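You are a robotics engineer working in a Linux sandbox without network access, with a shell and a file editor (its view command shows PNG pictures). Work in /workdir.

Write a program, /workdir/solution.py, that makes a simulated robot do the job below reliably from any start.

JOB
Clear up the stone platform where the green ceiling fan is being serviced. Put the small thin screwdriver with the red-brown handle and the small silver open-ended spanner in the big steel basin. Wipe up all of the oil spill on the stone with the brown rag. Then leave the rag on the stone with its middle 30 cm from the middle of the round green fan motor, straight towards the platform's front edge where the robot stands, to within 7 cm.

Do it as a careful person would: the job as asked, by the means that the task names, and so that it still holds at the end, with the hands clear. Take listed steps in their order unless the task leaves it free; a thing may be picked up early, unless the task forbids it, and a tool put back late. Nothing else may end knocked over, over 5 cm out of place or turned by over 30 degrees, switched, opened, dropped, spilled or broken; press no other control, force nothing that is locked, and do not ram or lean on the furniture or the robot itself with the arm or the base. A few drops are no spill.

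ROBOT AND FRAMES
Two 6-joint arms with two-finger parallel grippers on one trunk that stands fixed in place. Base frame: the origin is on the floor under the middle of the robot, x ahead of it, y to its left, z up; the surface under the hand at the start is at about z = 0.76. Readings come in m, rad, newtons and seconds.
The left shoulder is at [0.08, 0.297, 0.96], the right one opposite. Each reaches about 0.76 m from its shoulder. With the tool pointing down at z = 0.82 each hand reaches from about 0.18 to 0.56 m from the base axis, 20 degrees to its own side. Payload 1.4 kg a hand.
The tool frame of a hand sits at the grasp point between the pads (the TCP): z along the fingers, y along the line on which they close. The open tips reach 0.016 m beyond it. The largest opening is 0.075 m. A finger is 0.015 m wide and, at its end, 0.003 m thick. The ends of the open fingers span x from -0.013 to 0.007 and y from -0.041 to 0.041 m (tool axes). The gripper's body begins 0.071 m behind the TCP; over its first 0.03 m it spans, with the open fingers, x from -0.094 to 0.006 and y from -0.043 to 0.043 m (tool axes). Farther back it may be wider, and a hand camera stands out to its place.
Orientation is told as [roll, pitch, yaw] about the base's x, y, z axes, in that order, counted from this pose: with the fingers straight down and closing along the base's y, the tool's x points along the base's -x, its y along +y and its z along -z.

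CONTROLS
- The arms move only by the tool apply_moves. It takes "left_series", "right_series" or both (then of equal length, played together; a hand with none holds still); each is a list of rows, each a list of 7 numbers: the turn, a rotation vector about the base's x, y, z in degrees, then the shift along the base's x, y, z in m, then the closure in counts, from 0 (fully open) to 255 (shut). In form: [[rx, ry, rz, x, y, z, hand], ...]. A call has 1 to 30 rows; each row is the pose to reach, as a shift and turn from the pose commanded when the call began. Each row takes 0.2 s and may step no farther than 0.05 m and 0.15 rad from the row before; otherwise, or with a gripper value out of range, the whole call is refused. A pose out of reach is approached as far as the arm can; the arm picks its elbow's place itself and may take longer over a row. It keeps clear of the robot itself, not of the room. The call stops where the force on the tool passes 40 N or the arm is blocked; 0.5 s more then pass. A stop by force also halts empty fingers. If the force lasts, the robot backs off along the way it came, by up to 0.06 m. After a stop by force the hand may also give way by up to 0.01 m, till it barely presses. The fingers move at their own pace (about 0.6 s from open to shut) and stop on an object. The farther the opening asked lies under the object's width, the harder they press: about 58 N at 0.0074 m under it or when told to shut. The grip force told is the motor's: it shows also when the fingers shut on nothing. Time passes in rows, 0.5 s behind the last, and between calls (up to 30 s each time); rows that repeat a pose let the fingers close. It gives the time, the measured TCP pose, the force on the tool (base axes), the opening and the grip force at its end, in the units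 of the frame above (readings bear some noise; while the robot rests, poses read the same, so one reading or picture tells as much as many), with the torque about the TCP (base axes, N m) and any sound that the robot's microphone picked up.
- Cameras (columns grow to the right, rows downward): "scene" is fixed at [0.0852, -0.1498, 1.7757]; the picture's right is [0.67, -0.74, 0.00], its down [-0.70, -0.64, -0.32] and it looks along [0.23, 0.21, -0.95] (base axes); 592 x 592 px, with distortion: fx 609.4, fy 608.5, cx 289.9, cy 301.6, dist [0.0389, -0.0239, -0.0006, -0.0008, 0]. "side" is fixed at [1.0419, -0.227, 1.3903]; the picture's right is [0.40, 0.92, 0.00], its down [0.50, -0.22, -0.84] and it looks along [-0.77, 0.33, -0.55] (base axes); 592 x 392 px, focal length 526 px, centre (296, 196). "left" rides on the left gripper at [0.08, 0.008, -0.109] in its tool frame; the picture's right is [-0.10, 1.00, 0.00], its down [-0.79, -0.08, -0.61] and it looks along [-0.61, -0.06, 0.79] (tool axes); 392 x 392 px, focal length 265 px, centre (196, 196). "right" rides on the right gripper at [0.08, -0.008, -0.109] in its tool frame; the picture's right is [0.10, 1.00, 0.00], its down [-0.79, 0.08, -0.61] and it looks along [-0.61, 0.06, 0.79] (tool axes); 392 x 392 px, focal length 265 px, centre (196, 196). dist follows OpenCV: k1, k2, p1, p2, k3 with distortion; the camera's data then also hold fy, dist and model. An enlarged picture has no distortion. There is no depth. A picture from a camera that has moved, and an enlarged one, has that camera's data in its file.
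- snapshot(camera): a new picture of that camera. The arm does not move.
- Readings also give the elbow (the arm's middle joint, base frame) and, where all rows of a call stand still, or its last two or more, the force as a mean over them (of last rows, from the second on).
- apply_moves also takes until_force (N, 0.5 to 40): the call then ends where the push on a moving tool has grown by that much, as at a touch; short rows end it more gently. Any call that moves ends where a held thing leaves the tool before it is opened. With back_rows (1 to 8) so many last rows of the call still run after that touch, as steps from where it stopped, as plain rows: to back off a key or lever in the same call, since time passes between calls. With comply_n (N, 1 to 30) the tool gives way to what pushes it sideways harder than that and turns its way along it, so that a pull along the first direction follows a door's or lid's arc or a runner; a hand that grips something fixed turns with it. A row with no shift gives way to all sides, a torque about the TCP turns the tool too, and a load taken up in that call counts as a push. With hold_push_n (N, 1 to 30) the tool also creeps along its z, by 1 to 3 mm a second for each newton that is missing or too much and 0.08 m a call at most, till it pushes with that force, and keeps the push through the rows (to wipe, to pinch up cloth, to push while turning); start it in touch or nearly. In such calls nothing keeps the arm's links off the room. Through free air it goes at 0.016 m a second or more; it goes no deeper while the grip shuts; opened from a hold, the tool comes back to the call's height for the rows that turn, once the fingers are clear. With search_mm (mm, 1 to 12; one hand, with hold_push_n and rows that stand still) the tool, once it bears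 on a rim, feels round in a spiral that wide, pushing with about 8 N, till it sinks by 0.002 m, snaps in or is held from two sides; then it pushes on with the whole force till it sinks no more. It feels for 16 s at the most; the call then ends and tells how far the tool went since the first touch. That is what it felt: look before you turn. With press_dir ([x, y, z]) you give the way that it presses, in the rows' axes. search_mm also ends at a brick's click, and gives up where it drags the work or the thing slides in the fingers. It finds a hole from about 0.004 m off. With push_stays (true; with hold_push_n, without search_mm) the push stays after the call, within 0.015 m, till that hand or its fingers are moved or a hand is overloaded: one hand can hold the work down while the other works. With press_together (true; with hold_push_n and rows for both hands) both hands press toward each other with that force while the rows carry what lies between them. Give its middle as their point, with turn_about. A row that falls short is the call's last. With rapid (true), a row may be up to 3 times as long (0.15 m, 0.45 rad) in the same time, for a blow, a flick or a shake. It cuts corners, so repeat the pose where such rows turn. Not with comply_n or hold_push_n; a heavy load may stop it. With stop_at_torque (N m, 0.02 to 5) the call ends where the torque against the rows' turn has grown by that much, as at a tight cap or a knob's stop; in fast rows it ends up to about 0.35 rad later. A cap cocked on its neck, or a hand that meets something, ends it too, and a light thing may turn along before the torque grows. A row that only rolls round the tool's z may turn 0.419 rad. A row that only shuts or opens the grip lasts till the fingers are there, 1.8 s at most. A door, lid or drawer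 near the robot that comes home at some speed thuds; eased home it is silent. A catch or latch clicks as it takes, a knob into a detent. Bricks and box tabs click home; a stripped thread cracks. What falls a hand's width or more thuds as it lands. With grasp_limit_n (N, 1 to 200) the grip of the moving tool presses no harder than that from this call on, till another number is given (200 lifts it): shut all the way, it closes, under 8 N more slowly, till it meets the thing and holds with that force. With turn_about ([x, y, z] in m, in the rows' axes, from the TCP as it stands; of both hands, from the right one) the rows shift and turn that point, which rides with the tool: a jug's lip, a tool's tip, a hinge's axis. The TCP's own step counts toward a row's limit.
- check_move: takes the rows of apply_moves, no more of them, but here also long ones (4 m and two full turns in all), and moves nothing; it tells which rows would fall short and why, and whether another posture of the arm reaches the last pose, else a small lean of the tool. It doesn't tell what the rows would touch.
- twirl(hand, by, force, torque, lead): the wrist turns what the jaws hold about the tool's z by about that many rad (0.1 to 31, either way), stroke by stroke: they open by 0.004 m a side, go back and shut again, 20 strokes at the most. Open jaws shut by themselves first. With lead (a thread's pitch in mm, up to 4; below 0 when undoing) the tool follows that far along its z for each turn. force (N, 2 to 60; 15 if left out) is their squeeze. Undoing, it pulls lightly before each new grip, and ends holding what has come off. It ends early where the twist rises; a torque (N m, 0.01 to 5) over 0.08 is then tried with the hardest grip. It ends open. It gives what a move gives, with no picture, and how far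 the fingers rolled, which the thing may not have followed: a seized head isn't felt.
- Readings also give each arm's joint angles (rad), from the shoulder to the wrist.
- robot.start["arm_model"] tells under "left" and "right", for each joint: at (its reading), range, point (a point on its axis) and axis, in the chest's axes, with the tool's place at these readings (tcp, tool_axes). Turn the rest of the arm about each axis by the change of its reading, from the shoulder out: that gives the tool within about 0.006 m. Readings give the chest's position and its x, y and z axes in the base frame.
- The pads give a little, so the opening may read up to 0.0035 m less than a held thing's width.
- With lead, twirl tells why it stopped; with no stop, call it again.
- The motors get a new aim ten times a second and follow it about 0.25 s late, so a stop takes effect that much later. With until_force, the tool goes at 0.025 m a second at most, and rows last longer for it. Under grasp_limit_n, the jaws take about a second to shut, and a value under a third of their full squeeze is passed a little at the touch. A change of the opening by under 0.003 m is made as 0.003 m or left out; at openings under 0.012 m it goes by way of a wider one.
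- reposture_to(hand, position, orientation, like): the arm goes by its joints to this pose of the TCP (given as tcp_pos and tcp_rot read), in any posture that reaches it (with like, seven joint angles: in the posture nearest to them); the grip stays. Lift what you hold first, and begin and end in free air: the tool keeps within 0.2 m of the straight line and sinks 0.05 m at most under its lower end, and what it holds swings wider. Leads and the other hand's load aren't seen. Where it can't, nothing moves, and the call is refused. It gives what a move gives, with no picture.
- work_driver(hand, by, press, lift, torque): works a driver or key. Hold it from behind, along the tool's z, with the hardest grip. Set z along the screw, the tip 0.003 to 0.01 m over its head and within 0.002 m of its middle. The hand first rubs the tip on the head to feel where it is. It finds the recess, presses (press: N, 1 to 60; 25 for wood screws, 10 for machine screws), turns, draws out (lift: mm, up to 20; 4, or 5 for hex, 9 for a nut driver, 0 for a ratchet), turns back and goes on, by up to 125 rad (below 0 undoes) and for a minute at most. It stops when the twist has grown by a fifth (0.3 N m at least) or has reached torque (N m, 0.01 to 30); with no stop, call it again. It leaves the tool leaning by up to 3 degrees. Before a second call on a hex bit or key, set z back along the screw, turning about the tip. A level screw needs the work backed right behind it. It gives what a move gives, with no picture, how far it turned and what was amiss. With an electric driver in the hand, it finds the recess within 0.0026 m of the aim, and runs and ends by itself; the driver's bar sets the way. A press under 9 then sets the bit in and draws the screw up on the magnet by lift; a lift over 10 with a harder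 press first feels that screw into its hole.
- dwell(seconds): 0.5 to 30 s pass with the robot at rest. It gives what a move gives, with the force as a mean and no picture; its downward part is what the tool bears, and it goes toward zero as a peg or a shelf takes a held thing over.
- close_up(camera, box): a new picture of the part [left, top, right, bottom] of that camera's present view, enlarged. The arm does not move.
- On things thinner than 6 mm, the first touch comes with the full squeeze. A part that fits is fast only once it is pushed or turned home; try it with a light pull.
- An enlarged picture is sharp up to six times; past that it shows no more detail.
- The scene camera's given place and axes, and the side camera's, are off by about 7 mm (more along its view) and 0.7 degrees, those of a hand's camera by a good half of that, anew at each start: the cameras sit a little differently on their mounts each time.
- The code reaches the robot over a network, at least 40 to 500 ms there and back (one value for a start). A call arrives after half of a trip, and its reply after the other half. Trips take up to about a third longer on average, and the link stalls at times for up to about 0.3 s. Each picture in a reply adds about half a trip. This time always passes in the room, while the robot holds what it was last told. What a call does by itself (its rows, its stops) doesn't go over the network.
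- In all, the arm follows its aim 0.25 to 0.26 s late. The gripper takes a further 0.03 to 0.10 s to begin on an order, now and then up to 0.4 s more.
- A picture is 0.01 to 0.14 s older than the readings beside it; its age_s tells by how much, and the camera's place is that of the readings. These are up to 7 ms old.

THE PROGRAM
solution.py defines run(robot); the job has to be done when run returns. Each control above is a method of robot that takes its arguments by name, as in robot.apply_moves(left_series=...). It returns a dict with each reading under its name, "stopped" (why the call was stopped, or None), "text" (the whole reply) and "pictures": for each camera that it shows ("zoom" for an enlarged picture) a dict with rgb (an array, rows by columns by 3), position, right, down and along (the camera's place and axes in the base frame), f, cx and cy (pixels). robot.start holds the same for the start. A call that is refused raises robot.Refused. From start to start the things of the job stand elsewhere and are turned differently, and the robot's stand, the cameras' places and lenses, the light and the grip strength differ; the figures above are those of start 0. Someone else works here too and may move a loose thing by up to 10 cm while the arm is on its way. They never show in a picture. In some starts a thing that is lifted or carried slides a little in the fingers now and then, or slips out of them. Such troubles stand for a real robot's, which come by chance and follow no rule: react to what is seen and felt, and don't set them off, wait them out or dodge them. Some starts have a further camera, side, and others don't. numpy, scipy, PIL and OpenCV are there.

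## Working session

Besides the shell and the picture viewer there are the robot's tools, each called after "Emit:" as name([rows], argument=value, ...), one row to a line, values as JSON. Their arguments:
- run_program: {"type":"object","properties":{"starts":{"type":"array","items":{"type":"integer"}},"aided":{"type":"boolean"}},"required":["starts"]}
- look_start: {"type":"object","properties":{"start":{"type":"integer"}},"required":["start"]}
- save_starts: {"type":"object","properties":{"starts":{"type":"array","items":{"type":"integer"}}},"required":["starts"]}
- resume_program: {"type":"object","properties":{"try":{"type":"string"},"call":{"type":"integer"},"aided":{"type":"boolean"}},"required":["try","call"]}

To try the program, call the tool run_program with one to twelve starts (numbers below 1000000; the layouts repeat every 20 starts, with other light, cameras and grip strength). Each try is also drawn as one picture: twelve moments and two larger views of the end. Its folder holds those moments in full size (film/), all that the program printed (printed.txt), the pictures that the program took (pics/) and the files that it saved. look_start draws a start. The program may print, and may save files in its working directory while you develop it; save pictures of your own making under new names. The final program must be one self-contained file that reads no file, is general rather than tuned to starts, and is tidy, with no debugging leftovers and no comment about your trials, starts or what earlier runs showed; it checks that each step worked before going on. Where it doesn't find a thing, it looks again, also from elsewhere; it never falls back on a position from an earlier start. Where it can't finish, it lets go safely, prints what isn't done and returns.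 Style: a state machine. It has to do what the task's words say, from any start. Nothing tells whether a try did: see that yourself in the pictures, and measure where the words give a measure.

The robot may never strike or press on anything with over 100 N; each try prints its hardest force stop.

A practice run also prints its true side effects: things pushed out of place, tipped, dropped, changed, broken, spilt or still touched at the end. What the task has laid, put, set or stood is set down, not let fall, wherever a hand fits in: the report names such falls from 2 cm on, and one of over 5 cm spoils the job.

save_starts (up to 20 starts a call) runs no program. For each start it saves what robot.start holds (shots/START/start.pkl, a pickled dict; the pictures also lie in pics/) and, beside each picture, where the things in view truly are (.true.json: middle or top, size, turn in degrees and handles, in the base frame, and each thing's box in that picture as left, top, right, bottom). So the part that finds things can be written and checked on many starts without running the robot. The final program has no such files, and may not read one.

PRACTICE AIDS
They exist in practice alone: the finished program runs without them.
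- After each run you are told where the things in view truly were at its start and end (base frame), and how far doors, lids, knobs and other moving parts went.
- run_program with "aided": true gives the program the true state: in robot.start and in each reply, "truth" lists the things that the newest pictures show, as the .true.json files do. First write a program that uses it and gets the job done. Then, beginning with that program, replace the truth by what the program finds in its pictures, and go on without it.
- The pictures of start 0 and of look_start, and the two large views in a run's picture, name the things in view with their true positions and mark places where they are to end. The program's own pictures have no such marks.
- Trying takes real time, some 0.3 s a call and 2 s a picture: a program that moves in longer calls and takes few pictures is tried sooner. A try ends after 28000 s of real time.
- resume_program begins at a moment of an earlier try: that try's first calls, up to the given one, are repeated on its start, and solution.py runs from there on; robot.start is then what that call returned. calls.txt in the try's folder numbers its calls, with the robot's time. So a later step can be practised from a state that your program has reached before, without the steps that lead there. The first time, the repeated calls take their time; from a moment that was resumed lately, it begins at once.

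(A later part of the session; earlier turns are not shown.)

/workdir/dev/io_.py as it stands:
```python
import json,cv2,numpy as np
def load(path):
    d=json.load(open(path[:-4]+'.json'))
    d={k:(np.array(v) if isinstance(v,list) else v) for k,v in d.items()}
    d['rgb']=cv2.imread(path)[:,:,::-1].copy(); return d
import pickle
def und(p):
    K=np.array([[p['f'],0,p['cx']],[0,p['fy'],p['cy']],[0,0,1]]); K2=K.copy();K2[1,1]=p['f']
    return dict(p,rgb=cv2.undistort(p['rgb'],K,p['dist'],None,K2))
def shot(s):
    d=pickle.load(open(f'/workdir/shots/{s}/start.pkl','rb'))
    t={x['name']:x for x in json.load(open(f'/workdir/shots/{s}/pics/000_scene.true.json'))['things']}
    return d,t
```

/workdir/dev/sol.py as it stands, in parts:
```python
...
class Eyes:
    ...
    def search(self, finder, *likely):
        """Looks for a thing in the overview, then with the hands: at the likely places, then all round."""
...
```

```bash
cd /workdir && for f in t.py t10.py t12.py t15.py oil.py rub.py sum.py d_trace.py t2.py; do echo "=== $f"; cat dev/$f; done; ls runs | tail -20; ls shots | head -50
```

```text
=== t.py
import sys,glob,re,json; sys.path.insert(0,'/workdir/dev')
from sol import *
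from io_ import *
import multiprocessing as mp
cv2.setNumThreads(1)
print([f([]) for f in (find_basin,find_motor,find_rag,find_screwdriver,find_spanner)],find_oil([],[]))
def job(s):
    if s in (28,33,34,36,38,39):
        pics=[load(f) for f in sorted(glob.glob(f'/workdir/runs/006_start{s}/pics/*zoom.png'))[:4]]; d,t=shot(s%20)
    else:
        d,t=shot(s); pics=[und(d['pictures']['scene'])]
    t=dict(shot(s%20)[1],**t); t=dict(shot(40+s%20)[1],**t)
    c=lambda n: np.array(t[n]['centre'][:2])
    B=c('steel basin'); b=find_basin(pics); m=find_motor(pics); o=find_oil(pics,[x for x in (b,m) if x is not None]); sd=find_screwdriver(pics); sp=find_spanner(pics)
    bad=[]
    for n,p,ref in (('basin',b,B),('motor',m,B+[.503,.272]),('rag',find_rag(pics),c('brown rag')),('oil',None if o is None else o.mean(0),B+[.16,.38]),('sd',sd and min((sd.spot+k*0.02*unit(sd.angle) for k in (1,-1)),key=lambda p:distance(p,c('small screwdriver'))),c('small screwdriver')),('sp',sp and sp.spot,c('small spanner'))):
        if p is None: bad+=[] if n in('motor','rag') else [n+' none']
        elif distance(p,ref)>0.03: bad.append(f'{n} WRONG {(p-ref).round(3)}')
    return f'{s}: {bad}; ' if bad else ''
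with mp.Pool() as P: print(''.join(P.map(job,[28,33,34,36,38,39]+list(range(20))+list(range(40,60)))))
=== t10.py
# audit: true score and best false score of each finder, the true thing painted out
import sys,glob,re,json; sys.path.insert(0,'/workdir/dev')
import sol
from sol import *
from io_ import *
import multiprocessing as mp
cv2.setNumThreads(1)
last=[0]
_p=Map.peak
def peak(self,s):
    r=_p(self,s); last[0]=r[0]; return r
Map.peak=peak
src=open('dev/a_see.py').read(); i=src.index('def find_spanner'); j=src.index('TOOL_FINDERS')
exec(src[i:j].replace('find_spanner','sp_score').replace('0.74 if area is AREA else 0.6','0.3').replace('return found','return best,found'))
def paint(pics,c,r,z):
    out=[]
    for p in pics:
        u,v=project(p,np.insert(c+r*unit(np.arange(40)*np.pi/20).T,2,z,axis=1)); rgb=p['rgb'].copy()
        cv2.fillPoly(rgb,[np.column_stack([u,v]).astype(np.int32)],np.median(rgb.reshape(-1,3),0).tolist()); out.append(dict(p,rgb=rgb))
    return out
def job(a):
    name,s,fs=a
    P=[load(f) for f in fs]
    t=dict(shot(40+s%20)[1],**shot(s%20)[1]); c=lambda n: np.array(t[n]['centre'][:2]); B=c('steel basin'); M=B+[.503,.272]; o={}
    b=find_basin(P); o['basin']=last[0]; find_basin(paint(P,B,.135,RIM_Z)); o['basinF']=last[0]
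    m=find_motor(P); o['motor']=last[0] if m is not None and distance(m,M)<.03 else (np.nan if m is None else -1); o['motor err']=np.nan if m is None else distance(m-b,M-B)
    find_motor(paint(P,M,.12,MOTOR_Z)); o['motorF']=last[0]
    sc,f=sp_score(P); o['span']=sc if f and distance(f.spot,c('small spanner'))<.03 else -1
    o['spanF']=sp_score(paint(P,c('small spanner'),.05,STONE))[0]
    odd=[]
    for n,f,cc,r in (('rag',find_rag,c('brown rag'),.13),('sd',find_screwdriver,c('small screwdriver'),.07),('oil',lambda p:find_oil(p,[x for x in (b,m) if x is not None]),B+[.16,.38],.065)):
        if f(P) is None: odd.append(n+' missed')
        x=f(paint(P,cc,r,STONE))
        if x is not None: odd.append((n+' FALSE',(np.atleast_2d(x.spot if n=='sd' else x).mean(0)-B).round(2).tolist()))
    return name,o,odd
jobs=[]
for d in sorted(glob.glob('runs/00[689]_*')+glob.glob('runs/0[1-9]*')):
    Z=sorted(glob.glob(d+'/pics/*zoom.png')); s=int(d.split('start')[1])
    if len(Z)>=4: jobs.append((d[5:],s,Z[:4]))
with mp.Pool() as P: O=P.map(job,jobs)
print(len(O))
for k in O[0][1]:
    v=np.array([o[1][k] for o in O]); w=np.sort(v[~np.isnan(v)]); print(k,'nan',np.isnan(v).sum(),'low',w[:4].round(3),'high',w[-4:].round(3))
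for o in O:
    if o[2]: print(o[0],o[2])
=== t12.py
exec(open('/workdir/dev/t8.py').read().split('def job')[0].replace("outline = view.match","fill=fill*(view.share(green,0.01*circle)<.5); outline = view.match"))
def job(a):
    name,s,fs=a
    pics=[und(shot(s)[0]['pictures']['scene'])] if fs is None else [load(f) for f in fs]
    t=dict(shot(40+s%20)[1],**shot(s%20)[1]); M=np.array(t['steel basin']['centre'][:2])+[.503,.272]
    v,fill,out,light,seen=parts(pics); near=v.within(M,.05); r=[]
    c=np.unravel_index(np.argmax(np.where(near,out+fill,-9)),out.shape); r+=[fill[c],out[c],seen[c]]
    c=np.unravel_index(np.argmax(np.where(~v.within(M,.08)&(out>.3),fill,-9)),out.shape); r+=[fill[c],out[c]]
    return name,[round(float(x),2) for x in r],(v.grid[c]-M).round(2).tolist()
jobs=[(f'shot{s}',s,None) for s in list(range(20))+list(range(40,60))]
for d in sorted(glob.glob('runs/00[689]_*')+glob.glob('runs/0[1-9]*')):
    Z=sorted(glob.glob(d+'/pics/*zoom.png')); s=int(d.split('start')[1])
    if len(Z)>=4: jobs.append((d[5:],s,Z[:4]))
with mp.Pool() as P: O=P.map(job,jobs)
print('lowest true'); [print(o[:2]) for o in sorted([o for o in O if o[1][2]>.4],key=lambda o:o[1][0])[:6]]
print('highest false'); [print(o) for o in sorted(O,key=lambda o:-o[1][3])[:6]]
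=== t15.py
exec(open('/workdir/dev/t8.py').read().split('def job')[0])
d='runs/013_start118'; fs=sorted(glob.glob(d+'/pics/*.png')); sp=Speckles([load(f) for f in fs if 'zoom' in f][:4]); ims=[]; M=np.array([.892,.128])
for f in fs:
    if ('left' in f or 'right' in f) and '/000' not in f:
        p=load(f)
        if p['position'][2]>1.05:
            q=sp.fit(p); v,fill,out,light,seen=parts([q or p]); c=np.unravel_index(np.argmax((fill+out)*v.within(M,.03)),out.shape)
            if seen[c]>.5:
                print(f[-12:],q is not None,v.grid[c],[round(float(x),2) for x in (fill[c],out[c],light[c],seen[c])])
                g=v.coloured(MOTOR_COLOUR,1.5); w=(slice(c[0]-90,c[0]+90),slice(c[1]-100,c[1]+80)); L,a,b=v.lab(1.5)
                ring=v.within(v.grid[c],.084)&~v.within(v.grid[c],.06); print('   Lab',np.percentile(a[ring],[25,50,75]).round(1),np.percentile(b[ring],[25,50,75]).round(1))
                ims.append(np.vstack([v.rgb[w][...,::-1],cv2.cvtColor(g[w].astype('u1')*255,cv2.COLOR_GRAY2BGR)]))
cv2.imwrite('dev/v.png',cv2.resize(np.hstack(ims),None,fx=1.4,fy=1.4))
=== oil.py
# before / inspection / end maps of the oil's place, and a contrast-stretched olive index
import sys,glob,os; sys.path.insert(0,'/workdir/dev')
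from sol import *
from io_ import load
cols=[]
for d in sys.argv[1:]:
    Zs=[load(f) for f in sorted(glob.glob(d+'/pics/*zoom.png'))]
    f0=Zs[0]["f"]; mos=[z for z in Zs if z["f"]<1.12*f0]; ins=[z for z in Zs if z["f"]>=1.12*f0]
    first=mos[:4]; b=find_basin(first); m=find_motor(first)
    sp=find_oil(first,[x for x in (b,m) if x is not None]); c=sp.mean(0) if sp is not None else b+[.16,.38]
    A=around(c,0.1); ims=[]
    for P in (first,ins[-1:],mos[-4:]):
        v=Map(P,A,pixel=0.001); ims.append(v.rgb[:200,:200,::-1].copy())
        if P is not first and len(P)==1:
            L,a,bb=v.lab(1.5); ims.append(cv2.cvtColor(np.clip(100+20*np.minimum(bb,-2*a),0,255).astype('u1'),cv2.COLOR_GRAY2BGR)[:200,:200])
    while len(ims)<4: ims.append(np.zeros((200,200,3),'u1'))
    cv2.putText(ims[0],d.split('start')[-1]+f' n={len(ins)}',(3,14),0,0.5,(0,255,255),1)
    cols.append(np.vstack(ims))
cv2.imwrite('/workdir/dev/v.png',np.hstack(cols))
=== rub.py
import numpy as np,cv2,re,sys,os
ims=[]
for d in sys.argv[1:]:
    if not os.path.getsize(d+'/rub.txt'): continue
    D=np.loadtxt(d+'/rub.txt'); m=re.search(r'find_oil <\d+ pts \[(.*?)\] \[(.*?)\]',open(d+'/log.txt').read()); lo,hi=(np.array(g.split(),float) for g in m.groups()); c=(lo+hi)/2
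    im=np.full((260,260,3),255,'u1'); px=lambda p:((p-c)*1200+130).astype(np.int32)
    cv2.rectangle(im,tuple(px(lo).tolist()),tuple(px(hi).tolist()),(0,160,0),2); cv2.polylines(im,[px(D[:,:2])],0,(0,0,255)); cv2.putText(im,d.split('start')[1],(3,14),0,.5,(0,0,0)); ims.append(im)
while len(ims)%6: ims.append(np.full((260,260,3),255,'u1'))
cv2.imwrite('dev/v2.png',np.vstack([np.hstack(ims[i:i+6]) for i in range(0,len(ims),6)]))
=== sum.py
# compact summary of runs: unusual trace lines
import sys,re,os
for d in sys.argv[1:]:
    f=d+'/log.txt'
    if not os.path.exists(f): continue
    L=open(f).read().split('\n')
    st=[l.split()[2] for l in L if ' -> ' in l and not l.startswith('  ')]
    ab={'survey':'S','check_tools':'','approach_tool':'a','pick_tool':'p','stow_tool':'s','check_oil':'','check_rag':'','grip_rag':'g','wipe':'w','inspect':'i','lay_rag':'l','recover':'R','finish':'F','find_basin_again':'B','abandon':'X','rake_tool':'K','rake':'K'}
    odd=[l.strip()[:170] for l in L if re.search(r'!!|note|residue <|floor None|find_rag None|find_oil None|find_basin None|plan_(rag|wipe) left None',l)]
    print(d.split('start')[1],''.join(ab.get(s,s) for s in st),'nofit',sum('no fit' in l for l in L),odd or '')
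=== d_trace.py


def _trace():
    import functools, time
    log = open("log.txt", "w")
    def fmt(v):
        if isinstance(v, np.ndarray): return str(np.round(v, 3).tolist()) if v.size < 5 else f"<{len(v)} pts {v.min(0).round(3)} {v.max(0).round(3)}>"
        if isinstance(v, Tool): return f"Tool({fmt(v.spot)},{np.degrees(v.angle):.0f})"
        if isinstance(v, Stance): return f"St(c{v.cost:.0f} {fmt(v.spot)} h{np.degrees(v.heading):.0f} t{np.degrees(v.tilt):.0f} l{np.degrees(v.lean):.0f} a{v.along:.3f})"
        if isinstance(v, dict): return "pic"
        if isinstance(v, float): return f"{v:.3f}"
        return getattr(v, "__name__", str(v))
    def out(*a): log.write(" ".join(map(str, a)) + "\n"); log.flush()
    def wrap(f, after):
        @functools.wraps(f)
        def g(*a, **k):
            try: r = f(*a, **k)
            except Exception as e:
                out("  !!", f.__name__, repr(e)[:200]); raise
            after(f.__name__, a, r); return r
        return g
    G = globals()
    for n in [n for n in G if n.startswith("find_")]:
        G[n] = wrap(G[n], lambda n, a, r: out("   ", n, fmt(r)))
    for n in list(TOOL_FINDERS): TOOL_FINDERS[n] = G[TOOL_FINDERS[n].__name__]
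    for n in ("plan_pick", "plan_stow", "plan_rag", "plan_wipe"):
        G[n] = wrap(G[n], lambda n, a, r: out("   ", n, a[0].side, fmt(r)))
    for n in ("survey check_tools approach_tool pick_tool stow_tool find_basin_again check_oil check_rag grip_rag wipe inspect lay_rag recover abandon finish").split():
        if hasattr(Job, n): setattr(Job, n, wrap(getattr(Job, n), lambda n, a, r: out(f"{a[0].arms[0].readings['time']} cpu{time.process_time():.0f}", n, "->", fmt(r))))
    def arm_line(n, a, r):
        s = a[0]; R = s.readings
        out("     ", n, s.side, "tips", fmt(s.tips()), "F", R[s.side + "_wrist_force"], "w", s.width())
    for n in ("press", "grip", "rub"): setattr(Arm, n, wrap(getattr(Arm, n), arm_line))
    rub = open('rub.txt', 'w')
    def play_line(n, a, r):
        import sys
        if sys._getframe(2).f_code.co_name == 'rub': print(*a[0].tips(), *np.degrees(Rotation.from_matrix(a[0].pose()[1] @ DOWN).as_rotvec()), *a[0].readings[a[0].side + '_wrist_force'], file=rub, flush=True)
        extra = [l for l in a[0].readings["text"].split("\n") if l.strip() and not l.startswith(("left_", "right_", "chest", "time", "left joints", "right joints"))]
        if any("reach" in l or "sound" in l or "heard" in l for l in extra): out("      note", fmt(a[0].tips()), str(extra)[:220])
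    Arm.play = wrap(Arm.play, play_line)
    Speckles.fit = wrap(Speckles.fit, lambda n, a, r: r is None and out("      no fit"))
    Arm.look = wrap(Arm.look, lambda n, a, r: out("      look", a[0].side, "shift", (a[0].shift * 1000).round(), "twist", np.degrees(Rotation.from_matrix(a[0].twist).as_rotvec()).round(1)))
_trace()
=== t2.py
import sys,glob,time; sys.path.insert(0,'/workdir/dev')
from sol import *
from io_ import *
class R: pass
for n in range(20):
    d,t=shot(n); t=dict(shot(40+n)[1],**t); r=R(); r.start=d; J=Job(r)
    J.basin=B=np.array(t['steel basin']['centre'][:2]); o=f'{n:2d}'
    f=lambda v: 'None' if v is None else f"c{v.cost:3.0f} h{np.degrees(v.heading):4.0f} t{np.degrees(v.tilt):3.0f} l{np.degrees(v.lean):3.0f} a{v.along*1000:3.0f}"
    for name in ('small screwdriver','small spanner'):
        a=np.radians(t[name]['yaw']); c=np.array(t[name]['centre'][:2])
        J.tool=Tool(c-0.02*unit(a),a,.074) if 'driver' in name else Tool(c,a,.061)
        P={arm:J.plan_tool(arm) for arm in J.arms}; arm=min(P,key=lambda a:P[a][0]); pk=P[arm][1]
        ends=held_ends(J.tool,pk); st=plan_stow(arm,pk,ends,B,J.basin_contents); J.basin_contents.append([st.spot-B+e*unit(st.heading) for e in ends])
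        o+=f' |{arm.side[0]} {f(pk)} > {f(st)[:-5]}'
    L=J.arms[0]; oil=B+[0.16,0.38]; mot=B+[.503,.272]; rag=np.array(t['brown rag']['centre'][:2])
    g=lambda v: 'None' if v is None else f"t{np.degrees(v.tilt):3.0f} a{v.along*1000:3.0f}"
    v=vantage(L,mot); v2=vantage(L,rag,.26)
    o+=f" | rag {g(plan_rag(L,rag,B))} wipe {g(plan_wipe(L,wiping_path(L,np.array([oil-[.03,.038],oil+[.03,.038]])),B))[:4]} lay {g(plan_rag(L,mot-[.3,0],B))} {v is not None:d}{v2 is not None:d}"
    print(o)
print([L.joints.pose(np.array(a))[0].round(2) for a in ([0.45,0.45,1.35,-2.0,0,0],[0.7,0.55,1.1,-2.0,0,0])])
print([vantage(J.arms[int(p[1]<0)],p) is not None for p in LOOKOUTS])
010_start85
010_start86
010_start87
010_start89
010_start90
010_start92
010_start95
010_start96
011_start100
011_start106
011_start112
011_start114
012_start102
012_start132
013_start104
013_start111
013_start117
013_start118
013_start119
013_start152
0
1
10
11
12
13
14
15
16
17
18
19
2
3
4
40
41
42
43
44
45
46
47
48
49
5
50
51
52
53
54
55
56
57
58
59
6
7
8
9
```

```bash
cd /workdir && python3 dev/oil.py runs/013_start*
```

```text
(no output)
```

View /workdir/dev/v.png

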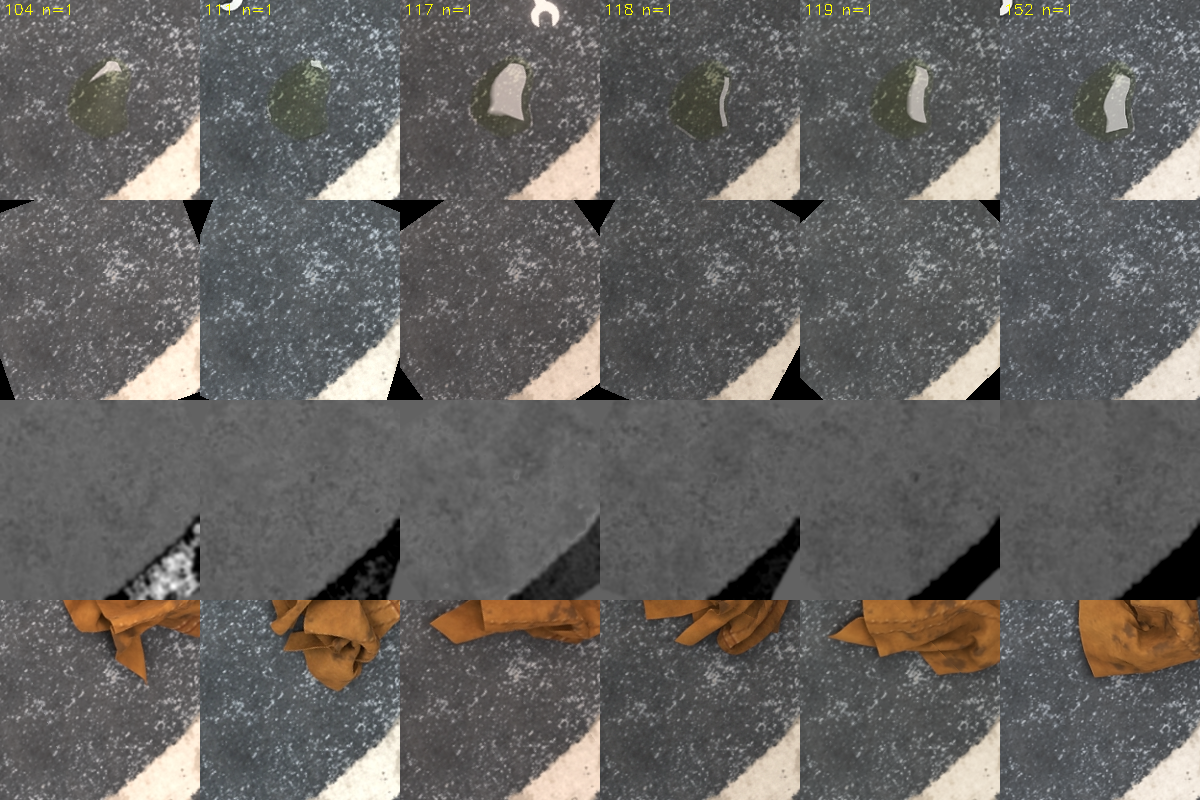

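```bash
cd /workdir && python3 dev/rub.py runs/013_start*; python3 dev/sum.py runs/013_start*
```

```text
104 SapsSapsSgwilSglSF nofit 2 
111 SapsSapsSaRSaRSaRSaRSaRSaRSaRSaRSaRSaSgwilSF nofit 2 ['note [0.396, -0.191, 0.791] ["left hand out of reach, approached as far as the arm can: row 1 (row 1: the arm can\'t take that pose from this posture; short by 0.0 m and 0']
117 SapsSapsSgwilSF nofit 3 
118 SapsSapsSgwilSF nofit 2 
119 SapRSapRSapsSapsSgwilSF nofit 4 ["!! play Interrupted('stopped in row 2 (left hand): the force on the tool passed its limit at 40 N (the readings are from after the stop); the commanded pose is now the me", "!! stow_tool Interrupted('stopped in row 2 (left hand): the force on the tool passed its limit at 40 N (the readings are from after the stop); the commanded pose is now t"]
152 SapRSapsSapsSgwilSF nofit 2 
```

View /workdir/dev/v2.png

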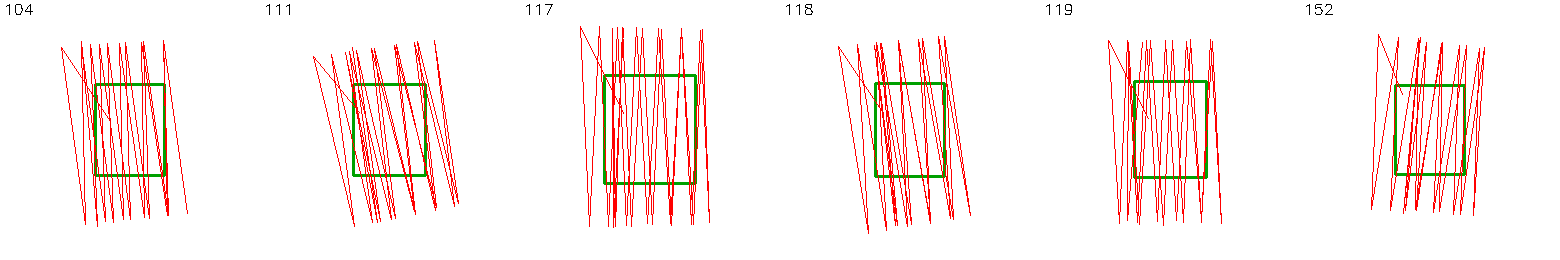

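```bash
cd /workdir && cat dev/t8.py; cat dev/io_.py; python3 dev/t15.py; cat runs/013_start119/log.txt | cut -c1-200 | head -90
```

```text
import sys,glob,re,json; sys.path.insert(0,'/workdir/dev')
from sol import *
from io_ import *
import multiprocessing as mp
cv2.setNumThreads(1)
def parts(pics):
    view = Map(pics, AREA, MOTOR_Z, 0.002)
    green = view.coloured(MOTOR_COLOUR, 1.5)
    circle = unit(np.radians(np.arange(0, 360, 2))).T
    inside, outside = (np.vstack([(MOTOR_RADIUS + step) * circle for step in steps])
                       for steps in ((-0.03, -0.02, -0.012, -0.006), (0.008, 0.014, 0.02)))
    fill = view.share(green, inside) - 1.5 * view.share(green, outside)
    fill /= np.maximum(view.share(view.inner, inside), 0.7)
    outline = view.match_circle(view.edges(), MOTOR_RADIUS)
    L=view.lab()[0]
    light=view.share(L*view.inner,inside)/np.maximum(view.share(view.inner, inside),.01)
    return view,fill,outline,light,view.share(view.inner,inside)
def job(a):
    name,s,fs=a
    pics=[und(shot(s)[0]['pictures']['scene'])] if fs is None else [load(f) for f in fs]
    t=dict(shot(40+s%20)[1],**shot(s%20)[1]); M=np.array(t['steel basin']['centre'][:2])+[.503,.272]
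    v,fill,out,light,seen=parts(pics); S=np.minimum(fill,.6)+out; near=v.within(M,.05); r=[]
    for m in (near,~v.within(M,.08)):
        c=np.unravel_index(np.argmax(np.where(m,S,-9)),S.shape); r+=[S[c],fill[c],out[c],light[c],seen[c]]
    return name,np.round(r,2),(v.grid[c]-M).round(2)
jobs=[(f'shot{s}',s,None) for s in list(range(20))+list(range(40,60))]
for d in sorted(glob.glob('runs/00[6-9]_*')+glob.glob('runs/01*')):
    Z=sorted(glob.glob(d+'/pics/*zoom.png')); s=int(d.split('start')[1])
    if len(Z)>=4: jobs.append((d[5:],s,Z[:4]))
with mp.Pool() as P: O=P.map(job,jobs)
print('lowest true'); [print(o) for o in sorted(O,key=lambda o:o[1][0])[:26]]
print('highest false'); [print(o) for o in sorted(O,key=lambda o:-o[1][5])[:10]]
T=np.array([o[1] for o in O if o[1][4]>.6]); print(len(T),T[:,:5].min(0),np.median(T[:,:5],0),T[:,:5].max(0))
import json,cv2,numpy as np
def load(path):
    d=json.load(open(path[:-4]+'.json'))
    d={k:(np.array(v) if isinstance(v,list) else v) for k,v in d.items()}
    d['rgb']=cv2.imread(path)[:,:,::-1].copy(); return d
import pickle
def und(p):
    K=np.array([[p['f'],0,p['cx']],[0,p['fy'],p['cy']],[0,0,1]]); K2=K.copy();K2[1,1]=p['f']
    return dict(p,rgb=cv2.undistort(p['rgb'],K,p['dist'],None,K2))
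def shot(s):
    d=pickle.load(open(f'/workdir/shots/{s}/start.pkl','rb'))
    t={x['name']:x for x in json.load(open(f'/workdir/shots/{s}/pics/000_scene.true.json'))['things']}
    return d,t
094_left.png True [0.892 0.122] [0.5, 0.5, 40.37, 1.0]
   Lab [-1.5 -1.   0.8] [3.3 3.8 4.7]
165_left.png True [0.888 0.12 ] [0.53, 0.51, 40.41, 1.0]
   Lab [-1.7 -1.2  0.7] [3.9 4.5 6. ]
168_left.png True [0.89 0.12] [0.44, 0.52, 40.56, 1.0]
   Lab [-1.7 -1.1  0.7] [3.8 4.5 5.7]
76_right.png True [0.882 0.126] [0.65, 0.36, 33.83, 1.0]
   Lab [-1.8 -1.4 -0.6] [3.3 3.7 4.3]
180_left.png True [0.872 0.118] [0.52, 0.36, 40.39, 1.0]
   Lab [-2.1 -1.3  0.8] [4.8 5.4 6.7]
88_right.png True [0.872 0.118] [0.23, 0.14, 30.56, 1.0]
   Lab [-1.3  0.8  1.4] [-0.5 -0.2  2.9]
193_left.png True [0.894 0.118] [0.27, 0.3, 31.76, 1.0]
   Lab [-2.1 -0.2  0.4] [1.  1.7 6.1]
00_right.png True [0.888 0.156] [-0.0, 0.13, 32.01, 1.0]
   Lab [0.7 0.9 1.2] [-0.   0.3  0.7]
    find_basin [0.296, -0.084]
5.7 cpu2 survey -> check_tools
    find_screwdriver Tool([0.237, 0.155],52)
5.7 cpu2 check_tools -> approach_tool
    plan_pick left St(c26 [0.237, 0.155] h52 t-24 l0 a0.000)
    plan_stow left St(c76 [0.306, -0.101] h-150 t4 l8 a-0.000)
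    plan_pick right St(c98 [0.248, 0.169] h72 t12 l5 a0.018)
    plan_stow right St(c21 [0.305, -0.068] h60 t12 l0 a0.018)
      look left shift [12. -6. -2.] twist [ 0.4 -4.4 -3.3]
      look left shift [12. -6. -3.] twist [ 0.3 -4.5 -3.7]
    find_screwdriver Tool([0.237, 0.155],52)
    plan_pick left St(c28 [0.237, 0.155] h52 t-24 l0 a0.000)
    plan_stow left St(c77 [0.306, -0.101] h-150 t4 l8 a-0.000)
16.3 cpu3 approach_tool -> pick_tool
      look left shift [13. -6. -3.] twist [ 0.2 -4.4 -3.3]
    find_screwdriver None
      press left tips [0.237, 0.154, 0.762] F [-0.2, 2.8, 6.8] w 0.0357
      grip left tips [0.237, 0.154, 0.762] F [1.0, 1.5, 6.6] w 0.0201
      press left tips [0.237, 0.154, 0.762] F [0.1, 2.3, 8.1] w 0.0201
      grip left tips [0.238, 0.153, 0.762] F [-0.7, 1.6, 6.3] w 0.0
      grip left tips [0.247, 0.148, 0.763] F [1.4, 1.3, 6.5] w 0.0357
32.6 cpu3 pick_tool -> recover
32.6 cpu3 recover -> survey
    find_basin [0.296, -0.084]
35.8 cpu5 survey -> check_tools
    find_screwdriver Tool([0.204, 0.102],52)
35.8 cpu5 check_tools -> approach_tool
    plan_pick left St(c82 [0.215, 0.116] h52 t-24 l0 a0.018)
    plan_stow left St(c94 [0.305, -0.1] h-60 t12 l0 a0.018)
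    plan_pick right St(c175 [0.215, 0.116] h72 t4 l10 a0.018)
    plan_stow right St(c31 [0.295, -0.057] h45 t12 l8 a0.018)
      look left shift [12. -6. -2.] twist [-0.  -4.5 -3.3]
      look left shift [12. -7. -2.] twist [-0.1 -4.5 -3.4]
    find_screwdriver Tool([0.203, 0.102],52)
    plan_pick left St(c82 [0.214, 0.116] h52 t-24 l0 a0.018)
    plan_stow left St(c95 [0.305, -0.1] h-60 t12 l0 a0.018)
46.6 cpu6 approach_tool -> pick_tool
      look left shift [12. -8. -2.] twist [-0.3 -4.4 -3.3]
    find_screwdriver Tool([0.204, 0.102],52)
      press left tips [0.215, 0.115, 0.762] F [-0.3, 1.5, 6.9] w 0.0357
      grip left tips [0.217, 0.115, 0.762] F [0.5, 2.0, 6.2] w 0.0201
      press left tips [0.217, 0.115, 0.762] F [1.0, 3.0, 7.6] w 0.0201
      grip left tips [0.217, 0.114, 0.762] F [0.2, 1.7, 6.5] w 0.0087
61.3 cpu6 pick_tool -> stow_tool
    plan_stow left St(c95 [0.305, -0.1] h-60 t12 l0 a0.018)
      look left shift [ -3. -18.   2.] twist [-1.9 -3.  -3.3]
    find_basin_floor [0.296, -0.088]
      no fit
      look left shift [ -3. -18.   2.] twist [-1.9 -3.  -3.3]
    find_basin_floor [0.296, -0.088]
  !! play Interrupted('stopped in row 2 (left hand): the force on the tool passed its limit at 40 N (the readings are from after the stop); the commanded pose is now the measured one')
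  !! stow_tool Interrupted('stopped in row 2 (left hand): the force on the tool passed its limit at 40 N (the readings are from after the stop); the commanded pose is now the measured one')
      press left tips [0.215, 0.117, 0.774] F [-1.2, 1.3, 5.7] w 0.0084
      grip left tips [0.216, 0.116, 0.772] F [0.3, 0.9, 2.1] w 0.0353
90.2 cpu7 recover -> survey
    find_basin [0.296, -0.084]
93.5 cpu8 survey -> check_tools
    find_screwdriver Tool([0.218, 0.118],53)
93.5 cpu8 check_tools -> approach_tool
    plan_pick left St(c103 [0.218, 0.118] h53 t-24 l0 a0.000)
    plan_stow left St(c77 [0.306, -0.101] h-150 t4 l8 a-0.000)
    plan_pick right St(c134 [0.229, 0.132] h73 t4 l5 a0.018)
    plan_stow right St(c31 [0.305, -0.068] h60 t12 l0 a0.018)
      look right shift [ 13. -10.  -9.] twist [-2.8  1.1 -4.2]
      look right shift [ 14. -11. -10.] twist [-3.   1.2 -4.3]
    find_screwdriver Tool([0.218, 0.118],53)
    plan_pick right St(c131 [0.229, 0.133] h73 t4 l5 a0.018)
    plan_stow right St(c31 [0.305, -0.068] h60 t12 l0 a0.018)
107.2 cpu9 approach_tool -> pick_tool
      look right shift [ 15. -12. -10.] twist [-2.9  1.1 -4.2]
    find_screwdriver Tool([0.218, 0.119],53)
      press right tips [0.229, 0.137, 0.758] F [0.6, -0.9, 4.6] w 0.0361
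      grip right tips [0.231, 0.137, 0.758] F [1.7, 1.6, 3.0] w 0.0201
      press right tips [0.231, 0.137, 0.757] F [2.8, 3.2, 5.0] w 0.0201
      grip right tips [0.233, 0.137, 0.757] F [1.5, 0.6, 5.3] w 0.0087
124.2 cpu9 pick_tool -> stow_tool
    plan_stow right St(c31 [0.305, -0.068] h60 t12 l0 a0.018)
      look right shift [ 6. -9. -6.] twist [-1.7  2.2 -4. ]
    find_basin_floor [0.296, -0.082]
      no fit
      look right shift [ 6. -9. -6.] twist [-1.7  2.2 -4. ]
    find_basin_floor [0.296, -0.084]
      press right tips [0.306, -0.067, 0.767] F [-0.4, -1.2, 4.0] w 0.0087
      grip right tips [0.307, -0.067, 0.764] F [-1.8, 1.0, 2.1] w 0.0236
139.5 cpu10 stow_tool -> survey
    find_basin [0.296, -0.084]
143.4 cpu11 survey -> check_tools
    find_screwdriver Tool([0.295, -0.09],61)
    find_spanner Tool([0.45, 0.142],165)
143.4 cpu12 check_tools -> approach_tool
```

```bash
cd /workdir && cat > dev/t16.py <<'E'
import glob,re
rows=[]
for f in sorted(glob.glob('runs/0*/log.txt')):
    L=open(f).read().split('\n'); pick={}; 
    for i,l in enumerate(L):
        m=re.search(r'plan_pick (\w+) St\(c\d+ .*? t(-?\d+) l(-?\d+)',l)
        if m: pick[m[1]]=(int(m[2]),int(m[3]))
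        if 'pick_tool -> stow_tool' in l:
            m=re.search(r'plan_stow (\w+) St\(c\d+ .*? t(-?\d+) l(-?\d+)',L[i+1])
            if not m: continue
            z=None
            for k in L[i+1:]:
                n=re.search(r'press \w+ tips \[.*?, .*?, (.*?)\] F \[(.*?)\]',k)
                if n and z is None: z=(n[1],n[2])
                if 'stow_tool' in k and ('->' in k or '!!' in k): break
            rows.append((abs(int(m[2])-pick[m[1]][0]),f[5:-8],pick[m[1]],(int(m[2]),int(m[3])),z,k.strip()[-30:]))
for r in sorted(rows,reverse=True)[:24]: print(r)
print(len(rows))
E
python3 dev/t16.py; python3 dev/t2.py
```

```text
(40, '008_start19', (-24, 0), (16, 0), ('0.772', '-0.6, -2.3, 4.7'), '42.9 cpu4 stow_tool -> survey')
(36, '013_start119', (-24, 0), (12, 0), None, "pose is now the measured one')")
(32, '012_start102', (-20, 5), (12, 0), ('0.777', '1.1, 1.4, 5.2'), '52.4 cpu4 stow_tool -> survey')
(32, '010_start62', (-16, 0), (16, -16), ('0.783', '-1.2, 2.5, 4.8'), '45.1 cpu5 stow_tool -> survey')
(20, '011_start100', (-8, 0), (12, 0), ('0.776', '-1.6, 1.1, 7.0'), '74.9 cpu8 stow_tool -> survey')
(16, '009_start68', (-4, 0), (12, -8), ('0.785', '-0.5, 0.9, 4.3'), '84.5 cpu8 stow_tool -> survey')
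(12, '013_start118', (20, 0), (8, 0), ('0.783', '-1.2, 0.3, 5.4'), '90.3 cpu7 stow_tool -> survey')
(12, '013_start111', (12, 0), (24, 8), ('0.789', '2.0, -2.5, 6.0'), '92.7 cpu9 stow_tool -> survey')
(12, '013_start104', (0, 0), (12, 8), ('0.771', '1.2, -0.6, 3.9'), '48.1 cpu4 stow_tool -> survey')
(12, '010_start96', (0, 0), (12, -8), ('0.771', '-1.5, 0.3, 3.7'), '73.6 cpu8 stow_tool -> survey')
(12, '010_start92', (0, 0), (12, 8), ('0.778', '-1.1, 1.2, 4.0'), '51.7 cpu5 stow_tool -> survey')
(12, '010_start89', (0, 0), (12, 8), ('0.776', '-1.5, 0.6, 4.7'), '46.1 cpu4 stow_tool -> survey')
(12, '010_start85', (0, 0), (12, 8), ('0.766', '0.2, 0.4, 4.0'), '45.6 cpu4 stow_tool -> survey')
(12, '009_start78', (20, 0), (8, 0), ('0.775', '-1.6, 0.0, 5.9'), '117.0 cpu8 stow_tool -> survey')
(12, '009_start74', (0, 0), (12, -8), ('0.775', '0.1, -2.3, 4.5'), '41.8 cpu4 stow_tool -> survey')
(12, '009_start73', (0, 0), (12, -8), ('0.771', '1.3, -0.5, 4.0'), '45.7 cpu5 stow_tool -> survey')
(12, '009_start62', (0, 0), (12, 0), ('0.78', '-1.2, -0.6, 4.5'), '59.3 cpu6 stow_tool -> survey')
(8, '013_start119', (4, 5), (12, 0), ('0.767', '-0.4, -1.2, 4.0'), '39.5 cpu10 stow_tool -> survey')
(8, '013_start118', (0, 0), (8, 0), ('0.77', '-0.4, -0.1, 5.9'), '47.2 cpu4 stow_tool -> survey')
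(8, '013_start117', (0, 5), (8, 0), ('0.775', '0.2, -0.4, 3.7'), '108.6 cpu9 stow_tool -> survey')
(8, '012_start102', (0, 0), (8, 0), ('0.769', '-0.4, -0.6, 4.9'), '99.6 cpu7 stow_tool -> survey')
(8, '011_start100', (0, 0), (8, 0), None, "pted('harness drop stow:0.45')")
(8, '010_start96', (0, -5), (8, 0), ('0.765', '0.1, -0.3, 4.4'), '18.5 cpu12 stow_tool -> survey')
(8, '010_start95', (4, 0), (12, 0), ('0.769', '-0.4, -1.4, 5.0'), '45.0 cpu4 stow_tool -> survey')
66
 0 |l c  0 h  86 t  0 l  0 a  0 > c 23 h -60 t  8 l  0 |l c  3 h   7 t  0 l  0 a  0 > c 34 h -75 t  8 l  0 | rag t 28 a  0 wipe t  4 lay t 16 a  0 11
 1 |r c 10 h 108 t  4 l  0 a  0 > c 16 h  90 t  8 l  0 |l c  1 h 286 t  0 l  0 a  0 > c 45 h -90 t  8 l  0 | rag t 32 a  0 wipe t  4 lay t 16 a  0 11
 2 |l c 28 h  18 t-20 l  0 a  0 > c 94 h-150 t  4 l 16 |r c 33 h 297 t  0 l  5 a  0 > c 27 h  45 t  4 l  8 | rag t 36 a -5 wipe t  4 lay t 16 a  0 11
 3 |l c  0 h -47 t  0 l  0 a  0 > c 59 h  15 t 12 l -8 |l c 16 h 323 t 16 l  0 a  0 > c 53 h -45 t 24 l  0 | rag t 44 a-40 wipe t 16 lay t 20 a  0 11
 4 |r c 20 h  80 t 20 l  0 a  0 > c 28 h -15 t  8 l  0 |l c 16 h 274 t 16 l  0 a  0 > c 57 h  15 t 12 l -8 | rag t 44 a-40 wipe t 16 lay t 20 a  0 11
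 5 |l c  0 h  18 t  0 l  0 a  0 > c 35 h-165 t  4 l  8 |l c  6 h  21 t  4 l  0 a  0 > c 33 h-105 t  8 l  0 | rag t 32 a  0 wipe t  4 lay t 16 a  0 11
 6 |l c  3 h 103 t  0 l  0 a  0 > c 29 h -45 t  8 l  0 |l c  7 h  50 t  0 l  0 a  0 > c 39 h -30 t  8 l  0 | rag t 44 a-10 wipe t 16 lay t 16 a  0 11
 7 |l c 16 h -68 t 16 l  0 a  0 > c 29 h -45 t  8 l  0 |l c 29 h 283 t 28 l  0 a  0 > c 53 h -45 t 24 l -8 | rag t 44 a-10 wipe t 16 lay t 16 a  0 11
 8 |r c  6 h 138 t  0 l  0 a  0 > c 22 h  90 t  8 l  0 |r c 39 h  88 t  0 l  0 a 18 > c 44 h -45 t 12 l  8 | rag t 36 a -5 wipe t  4 lay t 16 a  0 11
 9 |l c  0 h 298 t  0 l  0 a  0 > c 40 h-150 t  4 l  8 |l c 20 h  -6 t 20 l  0 a  0 > c 45 h  30 t 24 l -8 | rag t 44 a-25 wipe t 16 lay t 20 a  0 11
10 |l c  0 h 315 t  0 l  0 a  0 > c 29 h -45 t  8 l  0 |l c 12 h 340 t 12 l  0 a  0 > c 34 h -30 t  8 l  0 | rag t 44 a-10 wipe t 16 lay t 16 a  0 11
11 |r c 18 h  38 t  8 l  0 a  0 > c 12 h -15 t  8 l  0 |l c 16 h 333 t 16 l  0 a  0 > c 66 h  15 t 16 l-16 | rag t 44 a-60 wipe t 16 lay t 24 a  0 11
12 |l c  1 h  86 t  0 l  0 a  0 > c 40 h  60 t  4 l -8 |l c 12 h 327 t 12 l  0 a  0 > c 36 h-120 t 12 l  8 | rag t 44 a-60 wipe t 28 lay t 28 a  0 11
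13 |l c  2 h 297 t  0 l  0 a  0 > c 59 h-120 t 12 l  8 |l c 44 h  84 t -4 l -5 a  0 > c 64 h  45 t  8 l-16 | rag t 44 a-40 wipe t 16 lay t 20 a  0 11
14 |l c  0 h  51 t  0 l  0 a  0 > c 44 h-165 t  4 l  8 |r c 49 h  57 t 12 l  0 a  0 > c 19 h  15 t  8 l  0 | rag t 44 a  0 wipe t  8 lay t 16 a  0 11
15 |r c  4 h  61 t  4 l  0 a  0 > c 16 h  90 t  8 l  0 |r c 19 h 154 t  0 l  0 a  0 > c 33 h  90 t  8 l  0 | rag t 36 a -5 wipe t  4 lay t 16 a  0 11
16 |l c  0 h  66 t  0 l  0 a  0 > c 40 h-150 t  4 l  8 |l c 43 h  79 t  0 l -5 a  0 > c 45 h  15 t  8 l  0 | rag t 44 a-25 wipe t 16 lay t 20 a  0 11
17 |l c 12 h -50 t  8 l  0 a  0 > c 32 h-120 t  8 l  8 |l c 53 h 252 t  0 l 10 a  0 > c 47 h-120 t  8 l  0 | rag t 44 a-25 wipe t 16 lay t 20 a  0 11
18 |r c 11 h 147 t  0 l  0 a  0 > c 22 h -15 t  8 l  0 |r c 82 h  71 t 32 l  0 a  9 > c 71 h  30 t 12 l  0 | rag t 44 a-40 wipe t 16 lay t 20 a  0 11
19 |l c 33 h  52 t-24 l  0 a 18 > c 93 h -60 t 12 l  0 |l c  5 h 346 t  4 l  0 a  0 > c 29 h -75 t  8 l  0 | rag t 28 a  0 wipe t  4 lay t 16 a  0 11
[array([0.41, 0.47, 0.9 ]), array([0.4 , 0.59, 0.92])]
[True, True, True, True, True, True, True, True, True]
```

```bash
cd /workdir && python3 dev/t15.py >/dev/null; python3 dev/t12.py
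```

```text
lowest true
('shot3', [0.49, 0.55, 0.43, 0.04, 0.32])
('006_start39', [0.53, 0.59, 0.47, 0.01, 0.36])
('shot59', [0.58, 0.46, 0.43, 0.12, 0.36])
('shot45', [0.61, 0.52, 0.5, 0.07, 0.3])
('shot54', [0.62, 0.53, 0.51, 0.02, 0.61])
('shot51', [0.69, 0.62, 0.6, 0.1, 0.3])
highest false
('006_start38', [0.79, 0.64, 0.63, 0.34, 0.3], [-0.22, 0.55])
('013_start119', [0.73, 0.61, 0.49, 0.23, 0.38], [-0.52, -0.28])
('shot16', [0.0, 0.12, 0.01, 0.2, 0.35], [-0.04, -0.33])
('shot47', [0.8, 0.55, 0.73, 0.19, 0.38], [-0.48, -0.29])
('shot14', [-0.0, 0.2, 0.21, 0.17, 0.42], [-0.54, -0.26])
('shot40', [-0.0, 0.1, 0.01, 0.15, 0.33], [-0.05, -0.35])
```

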